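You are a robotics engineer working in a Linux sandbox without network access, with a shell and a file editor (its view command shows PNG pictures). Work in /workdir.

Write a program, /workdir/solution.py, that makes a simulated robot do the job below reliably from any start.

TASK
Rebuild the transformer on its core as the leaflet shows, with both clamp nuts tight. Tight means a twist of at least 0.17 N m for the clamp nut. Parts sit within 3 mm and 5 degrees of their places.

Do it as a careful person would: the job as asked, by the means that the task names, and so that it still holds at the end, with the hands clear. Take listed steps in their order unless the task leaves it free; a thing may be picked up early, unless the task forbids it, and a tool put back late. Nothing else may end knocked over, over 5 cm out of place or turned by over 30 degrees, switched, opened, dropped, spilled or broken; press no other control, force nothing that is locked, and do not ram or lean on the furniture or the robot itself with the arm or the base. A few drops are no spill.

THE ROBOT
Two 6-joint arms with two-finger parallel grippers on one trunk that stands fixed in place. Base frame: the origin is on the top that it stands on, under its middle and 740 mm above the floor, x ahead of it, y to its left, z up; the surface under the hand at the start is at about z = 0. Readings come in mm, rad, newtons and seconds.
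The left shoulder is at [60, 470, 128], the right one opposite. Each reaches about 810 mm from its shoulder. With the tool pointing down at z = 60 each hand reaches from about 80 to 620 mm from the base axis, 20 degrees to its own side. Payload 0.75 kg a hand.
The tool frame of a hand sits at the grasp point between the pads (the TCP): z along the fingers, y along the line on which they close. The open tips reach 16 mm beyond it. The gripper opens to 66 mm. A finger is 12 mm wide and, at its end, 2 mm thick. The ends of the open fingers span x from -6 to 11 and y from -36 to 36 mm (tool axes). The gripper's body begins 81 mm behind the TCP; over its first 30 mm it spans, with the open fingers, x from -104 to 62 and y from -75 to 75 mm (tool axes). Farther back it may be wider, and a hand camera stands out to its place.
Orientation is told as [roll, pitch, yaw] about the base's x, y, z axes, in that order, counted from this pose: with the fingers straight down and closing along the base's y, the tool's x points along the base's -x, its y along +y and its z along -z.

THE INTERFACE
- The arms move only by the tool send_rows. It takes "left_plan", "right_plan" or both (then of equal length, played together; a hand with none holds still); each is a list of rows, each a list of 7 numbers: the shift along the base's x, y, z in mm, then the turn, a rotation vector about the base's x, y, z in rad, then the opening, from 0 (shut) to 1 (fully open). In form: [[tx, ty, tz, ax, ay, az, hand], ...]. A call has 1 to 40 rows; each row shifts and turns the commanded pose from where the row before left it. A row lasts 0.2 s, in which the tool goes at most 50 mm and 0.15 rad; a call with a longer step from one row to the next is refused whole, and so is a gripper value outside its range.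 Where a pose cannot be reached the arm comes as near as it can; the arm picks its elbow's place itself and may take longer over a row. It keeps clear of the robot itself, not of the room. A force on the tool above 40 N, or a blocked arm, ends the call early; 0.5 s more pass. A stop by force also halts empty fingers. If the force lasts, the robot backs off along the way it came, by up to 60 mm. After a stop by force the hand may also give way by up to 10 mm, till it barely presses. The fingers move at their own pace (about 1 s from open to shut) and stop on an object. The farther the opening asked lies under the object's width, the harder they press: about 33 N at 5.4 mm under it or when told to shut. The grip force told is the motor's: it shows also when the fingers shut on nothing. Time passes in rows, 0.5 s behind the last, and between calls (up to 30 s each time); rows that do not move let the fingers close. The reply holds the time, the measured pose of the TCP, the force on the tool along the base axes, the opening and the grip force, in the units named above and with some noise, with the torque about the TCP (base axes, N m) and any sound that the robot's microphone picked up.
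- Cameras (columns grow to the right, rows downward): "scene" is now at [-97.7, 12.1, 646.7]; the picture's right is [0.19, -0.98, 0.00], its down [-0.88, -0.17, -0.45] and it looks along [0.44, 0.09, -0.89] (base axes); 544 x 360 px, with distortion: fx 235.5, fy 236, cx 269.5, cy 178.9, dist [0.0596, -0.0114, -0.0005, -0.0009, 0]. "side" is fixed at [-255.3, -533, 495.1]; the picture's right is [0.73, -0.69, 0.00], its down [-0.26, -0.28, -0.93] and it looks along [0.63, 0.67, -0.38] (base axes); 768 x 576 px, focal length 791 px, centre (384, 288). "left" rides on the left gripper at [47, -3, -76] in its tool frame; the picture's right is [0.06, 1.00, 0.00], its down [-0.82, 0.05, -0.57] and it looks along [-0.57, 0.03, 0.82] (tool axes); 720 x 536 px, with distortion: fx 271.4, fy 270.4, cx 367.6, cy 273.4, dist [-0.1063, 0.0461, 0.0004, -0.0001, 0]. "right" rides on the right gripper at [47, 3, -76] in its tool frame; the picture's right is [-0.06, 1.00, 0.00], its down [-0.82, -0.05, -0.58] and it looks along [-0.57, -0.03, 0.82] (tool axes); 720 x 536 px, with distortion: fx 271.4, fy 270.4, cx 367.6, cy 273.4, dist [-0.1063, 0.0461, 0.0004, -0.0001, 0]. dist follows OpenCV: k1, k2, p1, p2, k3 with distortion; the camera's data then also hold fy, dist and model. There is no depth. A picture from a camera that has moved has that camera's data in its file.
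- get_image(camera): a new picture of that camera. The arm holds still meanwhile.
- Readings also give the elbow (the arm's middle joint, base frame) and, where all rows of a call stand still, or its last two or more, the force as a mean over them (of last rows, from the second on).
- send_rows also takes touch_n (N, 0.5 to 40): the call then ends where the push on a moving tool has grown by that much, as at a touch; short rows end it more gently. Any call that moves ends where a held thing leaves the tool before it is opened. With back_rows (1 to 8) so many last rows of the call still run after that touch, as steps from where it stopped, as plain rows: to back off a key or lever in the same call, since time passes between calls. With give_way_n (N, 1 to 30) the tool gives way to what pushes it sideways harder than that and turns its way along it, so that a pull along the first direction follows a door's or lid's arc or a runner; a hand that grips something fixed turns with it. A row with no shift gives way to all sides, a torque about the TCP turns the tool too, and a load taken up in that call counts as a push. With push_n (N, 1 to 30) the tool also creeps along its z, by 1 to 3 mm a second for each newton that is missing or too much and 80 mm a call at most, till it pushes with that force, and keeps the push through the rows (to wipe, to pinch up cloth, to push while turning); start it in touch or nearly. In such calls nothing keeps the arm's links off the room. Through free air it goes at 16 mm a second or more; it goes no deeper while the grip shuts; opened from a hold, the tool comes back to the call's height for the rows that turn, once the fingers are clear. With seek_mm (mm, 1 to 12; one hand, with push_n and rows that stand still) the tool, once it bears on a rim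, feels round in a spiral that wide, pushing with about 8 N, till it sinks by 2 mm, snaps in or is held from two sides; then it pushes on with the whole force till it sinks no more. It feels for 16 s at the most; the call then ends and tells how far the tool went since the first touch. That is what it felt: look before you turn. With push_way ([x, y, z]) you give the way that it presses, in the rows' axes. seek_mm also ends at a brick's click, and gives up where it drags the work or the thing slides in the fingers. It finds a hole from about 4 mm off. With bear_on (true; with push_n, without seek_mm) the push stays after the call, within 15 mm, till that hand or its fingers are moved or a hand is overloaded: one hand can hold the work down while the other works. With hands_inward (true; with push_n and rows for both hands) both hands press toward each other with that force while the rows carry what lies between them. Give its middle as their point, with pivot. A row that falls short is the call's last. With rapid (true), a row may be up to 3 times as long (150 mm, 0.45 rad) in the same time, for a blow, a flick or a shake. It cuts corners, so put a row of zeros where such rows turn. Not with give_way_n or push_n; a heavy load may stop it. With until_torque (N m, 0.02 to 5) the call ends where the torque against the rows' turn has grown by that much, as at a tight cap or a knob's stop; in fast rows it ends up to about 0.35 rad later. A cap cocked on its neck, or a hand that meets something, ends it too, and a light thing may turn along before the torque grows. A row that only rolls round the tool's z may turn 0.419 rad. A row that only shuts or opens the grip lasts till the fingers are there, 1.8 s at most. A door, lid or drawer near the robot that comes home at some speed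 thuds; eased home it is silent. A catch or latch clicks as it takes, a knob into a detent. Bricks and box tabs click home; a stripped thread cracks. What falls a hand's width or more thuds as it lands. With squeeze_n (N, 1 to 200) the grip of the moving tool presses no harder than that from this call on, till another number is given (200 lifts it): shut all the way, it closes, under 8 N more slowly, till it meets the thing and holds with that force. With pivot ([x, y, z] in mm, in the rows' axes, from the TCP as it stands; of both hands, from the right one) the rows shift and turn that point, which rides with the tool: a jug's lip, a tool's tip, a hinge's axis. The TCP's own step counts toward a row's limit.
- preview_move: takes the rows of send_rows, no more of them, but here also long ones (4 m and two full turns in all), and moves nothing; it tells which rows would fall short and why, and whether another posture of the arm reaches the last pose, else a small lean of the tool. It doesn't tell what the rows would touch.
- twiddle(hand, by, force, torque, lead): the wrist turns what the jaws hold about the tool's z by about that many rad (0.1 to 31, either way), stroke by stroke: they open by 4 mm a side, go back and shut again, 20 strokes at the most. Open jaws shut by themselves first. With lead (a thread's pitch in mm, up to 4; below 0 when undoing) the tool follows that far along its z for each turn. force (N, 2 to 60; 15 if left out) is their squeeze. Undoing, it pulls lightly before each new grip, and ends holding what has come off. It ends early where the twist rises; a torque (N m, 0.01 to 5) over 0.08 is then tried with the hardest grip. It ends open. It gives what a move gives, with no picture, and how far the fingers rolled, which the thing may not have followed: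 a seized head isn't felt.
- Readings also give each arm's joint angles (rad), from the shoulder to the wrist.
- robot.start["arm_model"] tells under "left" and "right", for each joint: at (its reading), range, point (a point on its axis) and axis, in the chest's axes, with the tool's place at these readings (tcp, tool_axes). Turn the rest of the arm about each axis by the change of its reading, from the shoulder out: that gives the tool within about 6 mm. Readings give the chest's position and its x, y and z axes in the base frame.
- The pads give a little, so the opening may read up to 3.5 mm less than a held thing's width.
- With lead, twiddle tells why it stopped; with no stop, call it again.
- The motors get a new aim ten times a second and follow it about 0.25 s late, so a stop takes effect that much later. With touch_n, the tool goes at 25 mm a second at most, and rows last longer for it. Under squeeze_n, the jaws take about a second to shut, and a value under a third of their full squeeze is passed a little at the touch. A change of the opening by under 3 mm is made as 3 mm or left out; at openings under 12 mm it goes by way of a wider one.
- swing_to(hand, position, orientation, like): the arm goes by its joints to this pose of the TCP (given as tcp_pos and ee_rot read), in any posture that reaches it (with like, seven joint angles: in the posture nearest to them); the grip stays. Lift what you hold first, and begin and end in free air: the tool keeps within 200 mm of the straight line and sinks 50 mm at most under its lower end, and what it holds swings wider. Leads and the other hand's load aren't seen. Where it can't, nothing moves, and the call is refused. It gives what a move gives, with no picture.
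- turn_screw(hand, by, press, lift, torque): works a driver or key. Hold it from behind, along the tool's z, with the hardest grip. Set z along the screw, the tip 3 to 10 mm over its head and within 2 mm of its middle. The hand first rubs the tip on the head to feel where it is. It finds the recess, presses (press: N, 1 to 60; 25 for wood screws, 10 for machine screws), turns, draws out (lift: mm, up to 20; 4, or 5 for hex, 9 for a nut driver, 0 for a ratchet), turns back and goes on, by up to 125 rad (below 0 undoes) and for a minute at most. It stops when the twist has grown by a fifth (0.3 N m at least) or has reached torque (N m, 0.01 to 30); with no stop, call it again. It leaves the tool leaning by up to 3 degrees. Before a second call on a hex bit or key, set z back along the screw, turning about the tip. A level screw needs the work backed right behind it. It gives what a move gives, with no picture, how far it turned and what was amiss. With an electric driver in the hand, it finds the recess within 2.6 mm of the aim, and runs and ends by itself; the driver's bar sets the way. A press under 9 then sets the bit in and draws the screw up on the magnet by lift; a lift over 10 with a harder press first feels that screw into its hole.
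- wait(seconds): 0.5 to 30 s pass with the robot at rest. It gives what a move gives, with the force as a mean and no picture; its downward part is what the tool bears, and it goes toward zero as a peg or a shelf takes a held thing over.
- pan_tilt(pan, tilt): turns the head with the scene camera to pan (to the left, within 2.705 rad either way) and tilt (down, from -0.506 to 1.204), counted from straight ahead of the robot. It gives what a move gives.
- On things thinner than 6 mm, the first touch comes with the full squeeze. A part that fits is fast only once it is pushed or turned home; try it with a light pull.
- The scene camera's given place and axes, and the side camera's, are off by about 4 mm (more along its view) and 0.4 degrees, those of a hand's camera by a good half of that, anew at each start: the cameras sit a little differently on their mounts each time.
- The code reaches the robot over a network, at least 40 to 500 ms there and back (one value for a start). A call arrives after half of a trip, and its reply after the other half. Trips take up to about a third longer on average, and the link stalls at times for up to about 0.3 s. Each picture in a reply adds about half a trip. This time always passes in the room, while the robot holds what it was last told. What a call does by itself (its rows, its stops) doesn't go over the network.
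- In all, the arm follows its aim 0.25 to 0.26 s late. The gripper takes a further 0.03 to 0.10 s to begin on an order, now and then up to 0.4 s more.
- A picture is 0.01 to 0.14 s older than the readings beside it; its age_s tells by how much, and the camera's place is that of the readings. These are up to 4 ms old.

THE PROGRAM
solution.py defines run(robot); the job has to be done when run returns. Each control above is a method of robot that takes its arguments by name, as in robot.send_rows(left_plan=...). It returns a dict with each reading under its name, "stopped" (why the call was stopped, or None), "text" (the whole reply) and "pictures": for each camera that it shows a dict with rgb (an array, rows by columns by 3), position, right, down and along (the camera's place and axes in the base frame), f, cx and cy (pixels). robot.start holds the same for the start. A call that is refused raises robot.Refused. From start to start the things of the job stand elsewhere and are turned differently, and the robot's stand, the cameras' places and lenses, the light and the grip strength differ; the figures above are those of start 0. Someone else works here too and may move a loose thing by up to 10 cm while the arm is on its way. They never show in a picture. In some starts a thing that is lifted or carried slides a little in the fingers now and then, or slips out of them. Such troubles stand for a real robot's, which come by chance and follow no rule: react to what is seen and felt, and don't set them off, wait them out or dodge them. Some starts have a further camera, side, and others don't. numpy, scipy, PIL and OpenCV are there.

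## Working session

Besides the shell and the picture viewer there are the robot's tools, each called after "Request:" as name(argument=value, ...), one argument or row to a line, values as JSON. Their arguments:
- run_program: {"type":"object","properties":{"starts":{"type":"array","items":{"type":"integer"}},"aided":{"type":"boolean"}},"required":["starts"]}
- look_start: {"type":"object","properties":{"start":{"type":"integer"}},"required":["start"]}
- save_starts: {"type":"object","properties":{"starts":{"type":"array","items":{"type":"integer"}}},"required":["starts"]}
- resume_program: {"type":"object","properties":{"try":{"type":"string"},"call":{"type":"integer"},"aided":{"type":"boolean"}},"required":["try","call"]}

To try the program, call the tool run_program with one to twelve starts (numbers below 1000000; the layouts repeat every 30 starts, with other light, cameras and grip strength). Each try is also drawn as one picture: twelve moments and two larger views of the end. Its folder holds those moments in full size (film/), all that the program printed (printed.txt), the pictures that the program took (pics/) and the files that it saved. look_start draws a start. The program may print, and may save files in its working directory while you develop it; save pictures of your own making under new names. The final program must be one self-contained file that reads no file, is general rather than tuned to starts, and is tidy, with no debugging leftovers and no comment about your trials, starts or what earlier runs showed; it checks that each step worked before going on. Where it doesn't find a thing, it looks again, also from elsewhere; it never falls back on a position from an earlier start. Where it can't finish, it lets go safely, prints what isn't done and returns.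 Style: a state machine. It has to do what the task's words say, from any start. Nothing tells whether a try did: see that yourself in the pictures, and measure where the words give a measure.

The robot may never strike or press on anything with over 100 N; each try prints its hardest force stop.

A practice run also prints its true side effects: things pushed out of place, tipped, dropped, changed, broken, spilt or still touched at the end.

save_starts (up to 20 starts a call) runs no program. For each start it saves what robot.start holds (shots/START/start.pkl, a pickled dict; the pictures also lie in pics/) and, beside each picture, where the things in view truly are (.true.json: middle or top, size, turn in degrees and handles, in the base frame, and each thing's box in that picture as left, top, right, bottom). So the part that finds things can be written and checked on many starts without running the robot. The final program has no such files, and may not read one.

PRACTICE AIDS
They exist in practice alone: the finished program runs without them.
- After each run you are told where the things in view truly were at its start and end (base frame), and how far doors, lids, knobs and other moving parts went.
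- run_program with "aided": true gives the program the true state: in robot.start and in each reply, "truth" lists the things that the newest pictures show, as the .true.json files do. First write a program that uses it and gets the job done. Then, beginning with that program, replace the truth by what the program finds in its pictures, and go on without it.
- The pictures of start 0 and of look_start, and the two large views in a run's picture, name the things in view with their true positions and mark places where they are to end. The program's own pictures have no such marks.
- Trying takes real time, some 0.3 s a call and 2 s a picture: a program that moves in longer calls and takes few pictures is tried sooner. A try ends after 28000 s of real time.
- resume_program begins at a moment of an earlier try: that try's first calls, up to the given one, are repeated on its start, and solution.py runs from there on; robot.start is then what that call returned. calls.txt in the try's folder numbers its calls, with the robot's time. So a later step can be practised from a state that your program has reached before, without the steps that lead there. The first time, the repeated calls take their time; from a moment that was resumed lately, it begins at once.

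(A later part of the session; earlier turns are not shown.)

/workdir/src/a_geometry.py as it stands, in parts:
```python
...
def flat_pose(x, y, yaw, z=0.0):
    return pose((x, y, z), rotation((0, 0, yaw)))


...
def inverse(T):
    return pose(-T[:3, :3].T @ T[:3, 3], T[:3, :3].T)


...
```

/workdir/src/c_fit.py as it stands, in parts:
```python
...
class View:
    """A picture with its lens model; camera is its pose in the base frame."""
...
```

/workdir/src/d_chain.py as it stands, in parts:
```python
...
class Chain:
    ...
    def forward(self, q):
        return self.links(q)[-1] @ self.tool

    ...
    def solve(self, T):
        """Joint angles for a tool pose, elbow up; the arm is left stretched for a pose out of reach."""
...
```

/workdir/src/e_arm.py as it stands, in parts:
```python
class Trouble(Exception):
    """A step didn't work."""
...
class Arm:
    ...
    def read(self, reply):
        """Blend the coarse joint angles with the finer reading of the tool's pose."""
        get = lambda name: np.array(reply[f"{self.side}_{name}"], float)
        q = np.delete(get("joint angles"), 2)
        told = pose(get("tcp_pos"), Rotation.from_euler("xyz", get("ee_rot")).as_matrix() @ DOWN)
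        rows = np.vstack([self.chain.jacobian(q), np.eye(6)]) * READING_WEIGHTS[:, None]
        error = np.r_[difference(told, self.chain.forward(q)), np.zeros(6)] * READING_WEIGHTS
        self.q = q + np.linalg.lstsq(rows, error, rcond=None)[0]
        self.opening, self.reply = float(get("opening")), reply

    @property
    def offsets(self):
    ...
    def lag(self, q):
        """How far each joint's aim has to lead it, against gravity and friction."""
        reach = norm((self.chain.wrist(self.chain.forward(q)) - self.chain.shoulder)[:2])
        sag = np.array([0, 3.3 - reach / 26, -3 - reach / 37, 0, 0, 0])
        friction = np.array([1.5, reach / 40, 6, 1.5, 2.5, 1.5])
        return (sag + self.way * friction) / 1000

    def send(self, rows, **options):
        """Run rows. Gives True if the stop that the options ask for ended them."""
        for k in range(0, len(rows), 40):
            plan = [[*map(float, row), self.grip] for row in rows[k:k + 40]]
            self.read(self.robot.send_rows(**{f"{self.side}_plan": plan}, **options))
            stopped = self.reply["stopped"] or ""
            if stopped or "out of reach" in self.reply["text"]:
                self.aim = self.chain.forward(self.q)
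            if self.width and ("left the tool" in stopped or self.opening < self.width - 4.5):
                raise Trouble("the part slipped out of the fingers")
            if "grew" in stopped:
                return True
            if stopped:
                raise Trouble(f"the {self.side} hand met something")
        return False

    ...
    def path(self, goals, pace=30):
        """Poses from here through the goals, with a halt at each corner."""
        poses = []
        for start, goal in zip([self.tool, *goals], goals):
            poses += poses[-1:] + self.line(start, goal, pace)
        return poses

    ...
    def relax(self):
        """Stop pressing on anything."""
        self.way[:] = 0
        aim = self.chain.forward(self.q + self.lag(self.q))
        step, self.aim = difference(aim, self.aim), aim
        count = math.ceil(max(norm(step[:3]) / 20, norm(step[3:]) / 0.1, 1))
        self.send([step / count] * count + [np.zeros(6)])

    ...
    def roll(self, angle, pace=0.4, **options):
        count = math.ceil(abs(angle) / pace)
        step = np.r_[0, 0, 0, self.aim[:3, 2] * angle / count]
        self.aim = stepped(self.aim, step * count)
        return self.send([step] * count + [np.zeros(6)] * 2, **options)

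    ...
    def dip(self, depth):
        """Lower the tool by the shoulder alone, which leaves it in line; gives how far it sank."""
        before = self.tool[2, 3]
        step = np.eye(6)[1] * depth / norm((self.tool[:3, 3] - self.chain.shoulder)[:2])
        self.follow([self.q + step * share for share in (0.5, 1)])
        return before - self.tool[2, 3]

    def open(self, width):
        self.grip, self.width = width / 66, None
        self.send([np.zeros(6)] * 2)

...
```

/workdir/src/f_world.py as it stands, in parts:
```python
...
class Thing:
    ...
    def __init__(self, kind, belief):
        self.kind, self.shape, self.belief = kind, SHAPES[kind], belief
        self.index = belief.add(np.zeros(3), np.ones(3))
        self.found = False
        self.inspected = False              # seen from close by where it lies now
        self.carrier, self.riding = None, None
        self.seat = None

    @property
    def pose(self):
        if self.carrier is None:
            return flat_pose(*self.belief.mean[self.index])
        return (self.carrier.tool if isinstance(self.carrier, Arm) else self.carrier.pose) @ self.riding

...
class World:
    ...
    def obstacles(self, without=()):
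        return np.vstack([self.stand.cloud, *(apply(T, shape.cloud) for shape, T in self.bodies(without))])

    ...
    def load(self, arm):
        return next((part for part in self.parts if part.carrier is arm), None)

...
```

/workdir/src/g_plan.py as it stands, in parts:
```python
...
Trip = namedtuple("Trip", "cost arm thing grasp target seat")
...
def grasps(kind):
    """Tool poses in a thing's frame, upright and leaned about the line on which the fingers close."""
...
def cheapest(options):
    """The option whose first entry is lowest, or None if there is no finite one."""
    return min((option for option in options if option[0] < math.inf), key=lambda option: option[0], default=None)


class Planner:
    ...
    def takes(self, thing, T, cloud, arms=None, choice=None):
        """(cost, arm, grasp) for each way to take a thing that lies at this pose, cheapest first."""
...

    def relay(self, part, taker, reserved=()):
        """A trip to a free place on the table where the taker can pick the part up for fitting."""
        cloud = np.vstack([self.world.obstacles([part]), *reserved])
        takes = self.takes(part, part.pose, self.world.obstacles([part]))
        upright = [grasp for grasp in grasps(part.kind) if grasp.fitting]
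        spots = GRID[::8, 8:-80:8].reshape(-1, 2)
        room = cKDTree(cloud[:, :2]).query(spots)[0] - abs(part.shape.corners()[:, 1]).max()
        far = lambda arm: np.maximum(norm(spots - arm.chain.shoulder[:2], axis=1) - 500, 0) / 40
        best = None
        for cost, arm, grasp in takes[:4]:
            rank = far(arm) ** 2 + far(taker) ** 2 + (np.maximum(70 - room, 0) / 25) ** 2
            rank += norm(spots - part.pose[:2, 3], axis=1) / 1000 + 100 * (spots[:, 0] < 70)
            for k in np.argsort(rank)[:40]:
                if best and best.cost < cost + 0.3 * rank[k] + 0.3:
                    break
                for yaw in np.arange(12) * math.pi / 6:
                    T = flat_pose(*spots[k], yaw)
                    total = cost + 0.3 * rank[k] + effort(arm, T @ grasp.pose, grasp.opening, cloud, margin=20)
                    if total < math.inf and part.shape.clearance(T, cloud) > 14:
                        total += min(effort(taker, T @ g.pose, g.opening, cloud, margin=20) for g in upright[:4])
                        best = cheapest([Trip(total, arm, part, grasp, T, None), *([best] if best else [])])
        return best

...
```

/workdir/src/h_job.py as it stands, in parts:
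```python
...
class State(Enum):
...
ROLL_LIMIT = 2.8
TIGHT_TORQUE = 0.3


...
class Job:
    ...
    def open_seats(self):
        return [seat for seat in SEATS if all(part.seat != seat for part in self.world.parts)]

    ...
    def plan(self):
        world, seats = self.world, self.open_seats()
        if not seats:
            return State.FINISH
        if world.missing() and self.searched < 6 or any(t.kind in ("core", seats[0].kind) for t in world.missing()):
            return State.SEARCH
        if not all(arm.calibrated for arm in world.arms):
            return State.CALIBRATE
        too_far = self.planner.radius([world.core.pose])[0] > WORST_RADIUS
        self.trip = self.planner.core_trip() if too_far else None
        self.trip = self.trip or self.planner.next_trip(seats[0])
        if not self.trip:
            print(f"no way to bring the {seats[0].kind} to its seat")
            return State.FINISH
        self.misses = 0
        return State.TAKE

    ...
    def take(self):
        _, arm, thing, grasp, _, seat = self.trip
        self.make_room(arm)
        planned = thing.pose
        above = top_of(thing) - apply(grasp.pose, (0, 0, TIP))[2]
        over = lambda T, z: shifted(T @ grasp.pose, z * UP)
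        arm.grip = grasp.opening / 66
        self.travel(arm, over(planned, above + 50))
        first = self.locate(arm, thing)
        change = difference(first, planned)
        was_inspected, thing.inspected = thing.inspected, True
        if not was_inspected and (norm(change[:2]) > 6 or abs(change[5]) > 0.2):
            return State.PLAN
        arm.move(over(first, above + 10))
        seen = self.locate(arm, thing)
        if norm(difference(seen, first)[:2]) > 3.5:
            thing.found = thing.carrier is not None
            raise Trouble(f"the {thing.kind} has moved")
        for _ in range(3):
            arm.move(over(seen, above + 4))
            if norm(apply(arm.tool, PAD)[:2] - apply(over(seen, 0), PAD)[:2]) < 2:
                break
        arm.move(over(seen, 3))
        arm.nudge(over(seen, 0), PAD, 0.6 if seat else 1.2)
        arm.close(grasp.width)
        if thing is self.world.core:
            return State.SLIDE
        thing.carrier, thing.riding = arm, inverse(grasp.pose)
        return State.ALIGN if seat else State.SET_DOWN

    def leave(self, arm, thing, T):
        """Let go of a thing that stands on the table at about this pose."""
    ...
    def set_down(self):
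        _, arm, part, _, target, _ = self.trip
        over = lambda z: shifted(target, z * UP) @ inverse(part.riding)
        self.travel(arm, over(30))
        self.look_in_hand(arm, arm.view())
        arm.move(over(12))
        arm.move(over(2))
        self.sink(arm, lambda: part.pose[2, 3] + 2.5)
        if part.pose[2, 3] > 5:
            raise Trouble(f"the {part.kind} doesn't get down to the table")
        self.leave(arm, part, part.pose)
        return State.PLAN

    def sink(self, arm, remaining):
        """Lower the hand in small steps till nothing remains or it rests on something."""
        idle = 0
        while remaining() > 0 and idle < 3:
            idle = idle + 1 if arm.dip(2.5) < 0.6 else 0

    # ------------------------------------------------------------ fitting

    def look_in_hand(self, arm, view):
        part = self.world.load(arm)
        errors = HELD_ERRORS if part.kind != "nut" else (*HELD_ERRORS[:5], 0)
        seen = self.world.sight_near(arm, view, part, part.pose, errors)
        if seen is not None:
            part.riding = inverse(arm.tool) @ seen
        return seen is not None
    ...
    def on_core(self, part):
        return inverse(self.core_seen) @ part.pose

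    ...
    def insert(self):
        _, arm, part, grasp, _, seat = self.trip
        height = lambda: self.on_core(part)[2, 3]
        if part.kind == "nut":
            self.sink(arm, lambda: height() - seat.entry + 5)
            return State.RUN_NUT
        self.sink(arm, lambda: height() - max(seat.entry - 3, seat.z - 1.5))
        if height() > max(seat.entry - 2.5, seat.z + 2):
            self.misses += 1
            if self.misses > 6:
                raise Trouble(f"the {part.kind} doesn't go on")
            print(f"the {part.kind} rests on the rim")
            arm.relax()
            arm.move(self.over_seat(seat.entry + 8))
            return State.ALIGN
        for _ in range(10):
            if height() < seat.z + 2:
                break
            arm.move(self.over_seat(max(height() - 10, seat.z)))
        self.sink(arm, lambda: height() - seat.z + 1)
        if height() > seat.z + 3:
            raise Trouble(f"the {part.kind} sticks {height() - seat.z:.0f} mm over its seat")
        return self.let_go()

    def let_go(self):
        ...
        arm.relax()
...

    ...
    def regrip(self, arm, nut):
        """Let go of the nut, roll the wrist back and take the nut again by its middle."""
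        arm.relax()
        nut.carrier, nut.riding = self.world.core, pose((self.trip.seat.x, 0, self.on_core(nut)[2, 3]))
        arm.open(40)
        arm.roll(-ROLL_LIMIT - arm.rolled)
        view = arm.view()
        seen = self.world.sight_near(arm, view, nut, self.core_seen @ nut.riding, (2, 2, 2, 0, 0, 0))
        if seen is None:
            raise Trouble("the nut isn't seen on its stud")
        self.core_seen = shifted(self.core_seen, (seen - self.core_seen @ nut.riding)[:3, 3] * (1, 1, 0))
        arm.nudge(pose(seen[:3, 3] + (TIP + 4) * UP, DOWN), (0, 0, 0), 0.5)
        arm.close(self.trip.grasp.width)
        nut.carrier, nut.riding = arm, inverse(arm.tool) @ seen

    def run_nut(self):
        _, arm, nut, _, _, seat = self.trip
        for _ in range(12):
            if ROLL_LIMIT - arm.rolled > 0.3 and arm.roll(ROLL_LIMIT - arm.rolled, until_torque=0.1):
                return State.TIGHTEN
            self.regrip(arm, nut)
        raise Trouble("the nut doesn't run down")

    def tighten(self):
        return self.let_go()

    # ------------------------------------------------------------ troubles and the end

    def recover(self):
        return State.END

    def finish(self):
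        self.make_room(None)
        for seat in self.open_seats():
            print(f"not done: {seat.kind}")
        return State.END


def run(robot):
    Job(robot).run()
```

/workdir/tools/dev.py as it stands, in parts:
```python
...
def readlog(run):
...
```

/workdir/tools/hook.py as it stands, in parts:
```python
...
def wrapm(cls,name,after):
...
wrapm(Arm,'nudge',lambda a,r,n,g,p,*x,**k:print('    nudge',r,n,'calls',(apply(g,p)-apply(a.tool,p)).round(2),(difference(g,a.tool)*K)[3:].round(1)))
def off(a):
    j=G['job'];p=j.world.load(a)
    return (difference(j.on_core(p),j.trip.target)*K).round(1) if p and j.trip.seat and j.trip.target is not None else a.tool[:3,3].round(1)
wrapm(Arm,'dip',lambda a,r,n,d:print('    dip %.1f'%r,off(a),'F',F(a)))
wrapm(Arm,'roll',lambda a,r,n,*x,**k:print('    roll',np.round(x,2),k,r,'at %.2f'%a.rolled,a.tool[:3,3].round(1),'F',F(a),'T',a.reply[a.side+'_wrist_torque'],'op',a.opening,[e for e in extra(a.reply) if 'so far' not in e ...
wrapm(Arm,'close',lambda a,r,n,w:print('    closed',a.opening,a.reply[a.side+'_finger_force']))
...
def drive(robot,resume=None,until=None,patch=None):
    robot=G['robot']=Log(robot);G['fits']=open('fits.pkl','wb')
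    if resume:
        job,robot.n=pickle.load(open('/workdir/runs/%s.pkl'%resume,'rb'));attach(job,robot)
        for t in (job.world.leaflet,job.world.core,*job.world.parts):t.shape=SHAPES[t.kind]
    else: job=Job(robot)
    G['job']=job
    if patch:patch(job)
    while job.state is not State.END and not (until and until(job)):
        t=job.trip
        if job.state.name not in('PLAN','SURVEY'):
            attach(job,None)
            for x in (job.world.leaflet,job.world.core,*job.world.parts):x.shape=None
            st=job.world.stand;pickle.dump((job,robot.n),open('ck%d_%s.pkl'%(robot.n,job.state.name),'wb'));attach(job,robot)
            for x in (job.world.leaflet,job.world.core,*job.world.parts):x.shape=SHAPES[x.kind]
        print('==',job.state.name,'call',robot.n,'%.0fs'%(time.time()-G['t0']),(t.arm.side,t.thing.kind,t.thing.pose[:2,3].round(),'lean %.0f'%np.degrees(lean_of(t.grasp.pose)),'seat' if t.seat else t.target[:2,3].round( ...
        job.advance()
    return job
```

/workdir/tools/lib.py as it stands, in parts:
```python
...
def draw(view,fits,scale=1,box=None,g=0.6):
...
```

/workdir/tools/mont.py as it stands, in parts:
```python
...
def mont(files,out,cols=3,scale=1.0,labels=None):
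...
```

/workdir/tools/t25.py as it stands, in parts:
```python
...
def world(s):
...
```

```bash
cd /workdir && python - <<'EOF'
s=open('src/e_arm.py').read()
s=s.replace('''                self.aim = self.chain.forward(self.q)
''','''                self.way[:] = 0
                self.aim = self.chain.forward(self.q + self.lag(self.q))
''')
s=s.replace('''        self.opening, self.reply = float(get("opening")), reply
''','''        self.opening, self.reply = float(get("opening")), reply
        self.push, self.twist = get("force")[2], -get("wrist_torque") @ told[:3, 2]
''')
s=s.replace('''    def open(self, width):''','''    def sink(self, remaining):
        """Lower the hand in small steps till nothing remains or it rests on something."""
        backlog = 0.0
        while remaining() > 0 and backlog < (4 if self.push > 5 else 8):
            backlog = max(0.0, backlog + 2.2 - 1.15 * self.dip(2.2))

    def open(self, width):''')
open('src/e_arm.py','w').write(s)

s=open('src/f_world.py').read()
s=s.replace("        self.seat = None\n","        self.seat = None\n        self.tight = False\n")
open('src/f_world.py','w').write(s)

s=open('src/h_job.py').read()
a=s.index("    def sink(self");b=s.index("    # ------------------------------------------------------------ fitting")
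s=s[:a]+s[b:]
s=s.replace("self.sink(arm, lambda: part.pose[2, 3] + 2.5)","arm.sink(lambda: part.pose[2, 3] + 1.5)")
s=s.replace("self.sink(arm, lambda: height() - seat.entry + 5)","arm.sink(lambda: height() - seat.entry + 3.5)")
s=s.replace("self.sink(arm, lambda: height() - max(seat.entry - 3, seat.z - 1.5))","arm.sink(lambda: height() - max(seat.entry - 3, seat.z + 0.3))")
s=s.replace("self.sink(arm, lambda: height() - seat.z + 1)","arm.sink(lambda: height() - seat.z - 0.3)")
s=s.replace('''        if not seats:
            return State.FINISH
''','''        if not seats:
            self.trip = self.planner.nut_trip()
            return State.TAKE if self.trip else State.FINISH
''')
s=s.replace('''        thing.carrier, thing.riding = arm, inverse(grasp.pose)
''','''        thing.carrier, thing.riding = arm, inverse(grasp.pose)
        if thing.seat:
            return State.RUN_NUT
''')
s=s.replace("(2, 2, 2, 0, 0, 0)","(2.5, 2.5, 3, 0, 0, 0)")
a=s.index("    def run_nut(self");b=s.index("    # ------------------------------------------------------------ troubles")
s=s[:a]+'''    def run_nut(self):
        """Turn the nut down stroke by stroke. The first one stops just short of the bar, which it would tilt."""
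        _, arm, nut, _, _, seat = self.trip
        alone = len(self.open_seats()) > 1
        for stroke in range(14):
            room = ROLL_LIMIT - arm.rolled
            left = (self.on_core(nut)[2, 3] - seat.z - 1.0) * 2 * math.pi / PITCH if alone else math.inf
            if min(room, left) > 0.3 and arm.roll(min(room, left), until_torque=0.15):
                return self.let_go() if alone else State.TIGHTEN
            if left < room:
                return self.let_go()
            self.regrip(arm, nut)
        raise Trouble("the nut doesn't run down")

    def tighten(self):
        _, arm, nut, _, _, seat = self.trip
        if ROLL_LIMIT - arm.rolled < 1.5:
            self.regrip(arm, nut)
        for _ in range(20):
            arm.roll(0.04)
        nut.tight = True
        return self.let_go()

'''+s[b:]
s=s.replace("TIGHT_TORQUE = 0.3","TIGHT_TORQUE = 0.3\nPITCH = 1.0")
open('src/h_job.py','w').write(s)

s=open('src/g_plan.py').read()
s=s.replace('''    def relay(self''','''    def nut_trip(self):
        """The trip to a nut that is on its stud but not yet tight."""
        upright = [grasp for grasp in grasps("nut") if grasp.fitting]
        nuts = [part for part in self.world.parts if part.kind == "nut" and not part.tight]
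        return cheapest(Trip(cost, arm, nut, grasp, flat_pose(nut.seat.x, 0, 0, nut.seat.z), nut.seat) for nut in nuts
                        for cost, arm, grasp in self.takes(nut, nut.pose, self.world.obstacles([nut]), None, upright))

    def relay(self''')
open('src/g_plan.py','w').write(s)

s=open('tools/hook.py').read()
s=s.replace("'T',a.reply[a.side+'_wrist_torque'],","'tw %.2f lead %.3f'%(a.twist,abs(a.chain.solve(a.aim)[5]-a.q[5])),tr(a),")
s=s.replace("def off(a):","""def tr(a):
    t=a.reply.get('truth') or []
    return [(x['name'][-3:],x['centre'][2],x['yaw'],x['tilt']) for x in t if x['name'][-3:] in('nut','ore','bar') and x['centre'][2]>20] or ''
wrapm(Job,'regrip',lambda j,r,n,a,nut:print('    nut on core',j.on_core(nut)[:3,3].round(2)))
def off(a):""")
s=s.replace("        for t in (job.world.leaflet,job.world.core,*job.world.parts):t.shape=SHAPES[t.kind]\n","        for t in (job.world.leaflet,job.world.core,*job.world.parts):t.shape=SHAPES[t.kind];t.__dict__.setdefault('tight',False)\n        for a in job.world.arms:a.read(robot.start)\n")
open('tools/hook.py','w').write(s)
EOF
cat > solution.py <<'EOF'
import sys; sys.path.insert(0,'/workdir/tools')
from hook import *
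def run(robot):
    drive(robot,resume='016_start23/ck290_INSERT')
EOF
```

```text
(no output)
```

Request:
resume_program(
  try="016_start23",
  call=290,
  aided=true,
)

```text
start 23: the program ran to its end; ended at 508 s after 72 calls; force stops 0; side effects: none; picture: runs/018_start23/film.png
truly, at the start (base frame, mm): transformer core middle [264.0, -16.0, 53.0], turned 104.0 degrees; bare winding middle [302.0, 304.0, 10.0], turned -35.0 degrees; taped winding middle [390.0, -182.0, 10.0], turned -149.0 degrees; iron yoke middle [331.0, 158.0, 8.0], turned -136.0 degrees; clamp bar middle [421.0, 69.0, 5.0], turned -81.0 degrees; small iron shunt middle [420.0, -94.0, 5.0], turned 91.0 degrees; small iron shunt middle [304.0, -286.0, 5.0], turned -113.0 degrees; clamp nut middle [523.0, 214.0, 7.0], turned 136.0 degrees; clamp nut middle [283.0, -188.0, 7.0], turned -140.0 degrees; leaflet middle [625.0, -62.0, 133.0], turned -91.0 degrees
truly, at the end (base frame, mm): transformer core middle [266.0, -19.0, 53.0], turned 104.0 degrees; bare winding middle [266.0, -20.0, 33.0], turned -76.0 degrees; taped winding middle [266.0, -18.0, 61.0], turned -77.0 degrees; iron yoke middle [267.0, -20.0, 79.0], turned -76.0 degrees; clamp bar middle [267.0, -20.0, 94.0], turned -76.0 degrees; small iron shunt middle [261.0, 5.0, 47.0], turned 104.0 degrees; small iron shunt middle [272.0, -41.0, 47.0], turned -76.0 degrees; clamp nut middle [523.0, 214.0, 7.0], turned 136.0 degrees; clamp nut middle [282.0, -85.0, 104.0], turned 80.0 degrees; leaflet middle [625.0, -62.0, 133.0], turned -91.0 degrees
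0, 0), ('nut', 108.0, 144.0, 0)] op 39.9 
    v003 c319 nut s0.74 n79 chi0 [-0.1 -0.1  0.6  0.   0.   0. ]
    nudge True 4 calls [-0.42 -0.42  0.99] [  2.9   1.3 134.9]
    closed 23.1 23.0
    nut on core [-68.     0.   103.84]
    roll [5.6] {'until_torque': 0.15} False at 2.79 [279.9 -81.  125.9] F [ -2  -2 -11] tw 0.02 lead 0.011 [('ore', 53.0, 104.0, 0), ('bar', 92.0, -76.0, 0), ('nut', 107.0, -175.0, 0)] op 23.1 
    roll [-5.59] {} False at -2.80 [279.5 -80.3 125.5] F [-1 -2 -1] tw 0.01 lead 0.000 [('ore', 53.0, 104.0, 0), ('bar', 92.0, -76.0, 0), ('nut', 107.0, -175.0, 0)] op 40.1 
    v004 c329 nut s0.75 n79 chi0 [ 1.4 -0.1 -0.8  0.   0.   0. ]
    nudge True 1 calls [-0.07 -0.2  -0.36] [  2.1   0.9 134.9]
    closed 23.1 23.4
    nut on core [-68.    -0.   103.36]
    roll [5.61] {'until_torque': 0.15} False at 2.80 [280.  -81.  124.6] F [-3 -4  0] tw 0.08 lead 0.011 [('ore', 53.0, 104.0, 0), ('bar', 92.0, -76.0, 0), ('nut', 106.0, -133.0, 0)] op 23.1 
    roll [-5.59] {} False at -2.81 [279.2 -80.5 123.7] F [-3 -5 -3] tw -0.01 lead 0.007 [('ore', 53.0, 104.0, 0), ('bar', 92.0, -76.0, 0), ('nut', 106.0, -133.0, 0)] op 40.1 
    v005 c336 nut s0.74 n79 chi0 [ 0.2  0.2 -0.2  0.   0.   0. ]
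    nudge True 5 calls [-0.66 -0.17 -0.15] [  1.7   0.4 134.8]
    closed 23.1 22.9
    nut on core [-68.    -0.   102.29]
    roll [5.61] {'until_torque': 0.15} False at 2.79 [281.1 -81.4 122.9] F [-4 -7  0] tw 0.03 lead 0.016 [('ore', 53.0, 105.0, 0), ('bar', 92.0, -75.0, 0), ('nut', 105.0, -85.0, 0)] op 23.1 
    roll [-5.59] {} False at -2.80 [280.8 -80.2 122.8] F [0 0 1] tw -0.04 lead 0.003 [('ore', 53.0, 105.0, 0), ('bar', 92.0, -75.0, 0), ('nut', 105.0, -85.0, 0)] op 40.1 
    v006 c347 nut s0.75 n79 chi0 [1.1 0.  0.6 0.  0.  0. ]
    nudge True 2 calls [ 0.07 -0.05  0.44] [  1.4   0.4 134.9]
    closed 23.1 23.5
    nut on core [-68.     0.   101.53]
    roll [5.61] {'until_torque': 0.15} False at 2.80 [281.1 -81.  121.5] F [-5 -9  0] tw -0.02 lead 0.005 [('ore', 53.0, 105.0, 0), ('bar', 92.0, -75.0, 0), ('nut', 104.0, -43.0, 0)] op 23.1 
    roll [-5.6] {} False at -2.80 [280.9 -79.4 121.1] F [1 1 0] tw -0.02 lead 0.003 [('ore', 53.0, 105.0, 0), ('bar', 92.0, -75.0, 0), ('nut', 104.0, -43.0, 0)] op 40.1 
    v007 c355 nut s0.76 n79 chi0 [0.1 0.1 0.2 0.  0.  0. ]
    nudge True 5 calls [-0.22 -0.06  1.04] [  1.3   0.7 135.4]
    closed 23.1 23.5
    nut on core [-68.     0.   100.44]
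RUN_NUT: the part slipped out of the fingers
== RECOVER call 362 414s
```

```bash
cd /workdir && cat >> tools/lib.py <<'EOF'
def fits(run):
    """Replays the searches of a run: yields (n, name, view, T, free, others, attached, pose, score)."""
    L=readlog('runs/'+run);f=open('runs/'+run+'/fits.pkl','rb');calls=[x for x in L if x[0] not in('start','note')];off=None
    sh=lambda l:[(SHAPES[s] if isinstance(s,str) else s,P) for s,P in l]
    while True:
        try:n,c,name,cam,T,free,o,a,P,sc=pickle.load(f)
        except EOFError:return
        if name=='fingers':off=0;continue
        if off is None: off=c-1-[i for i,x in enumerate(calls) if x[0]=='get_image' and x[1]['camera']!='scene'][0]
        k,kw,r=calls[c-1-off];v=View(r['pictures'][kw['camera']]);v.camera=cam;v.reply=r
        yield n,name,v,T,free,sh(o),sh(a),P,sc
EOF
cat > tools/t26.py <<'EOF'
from lib import *
ims=[]
for run,ns in(('018_start23',(7,)),('016_start23',(86,92))):
  for n,name,v,T,free,o,a,P,sc in fits(run):
    if n in ns:
        f=Fit(v,SHAPES[name],P,free*1e-3,o,a,spans=(2.5,));ims.append(draw(v,[f],520,'auto',0.4))
mont(ims,'view/m1.png',3,1)
EOF
python tools/t26.py
```

```text
(no output)
```

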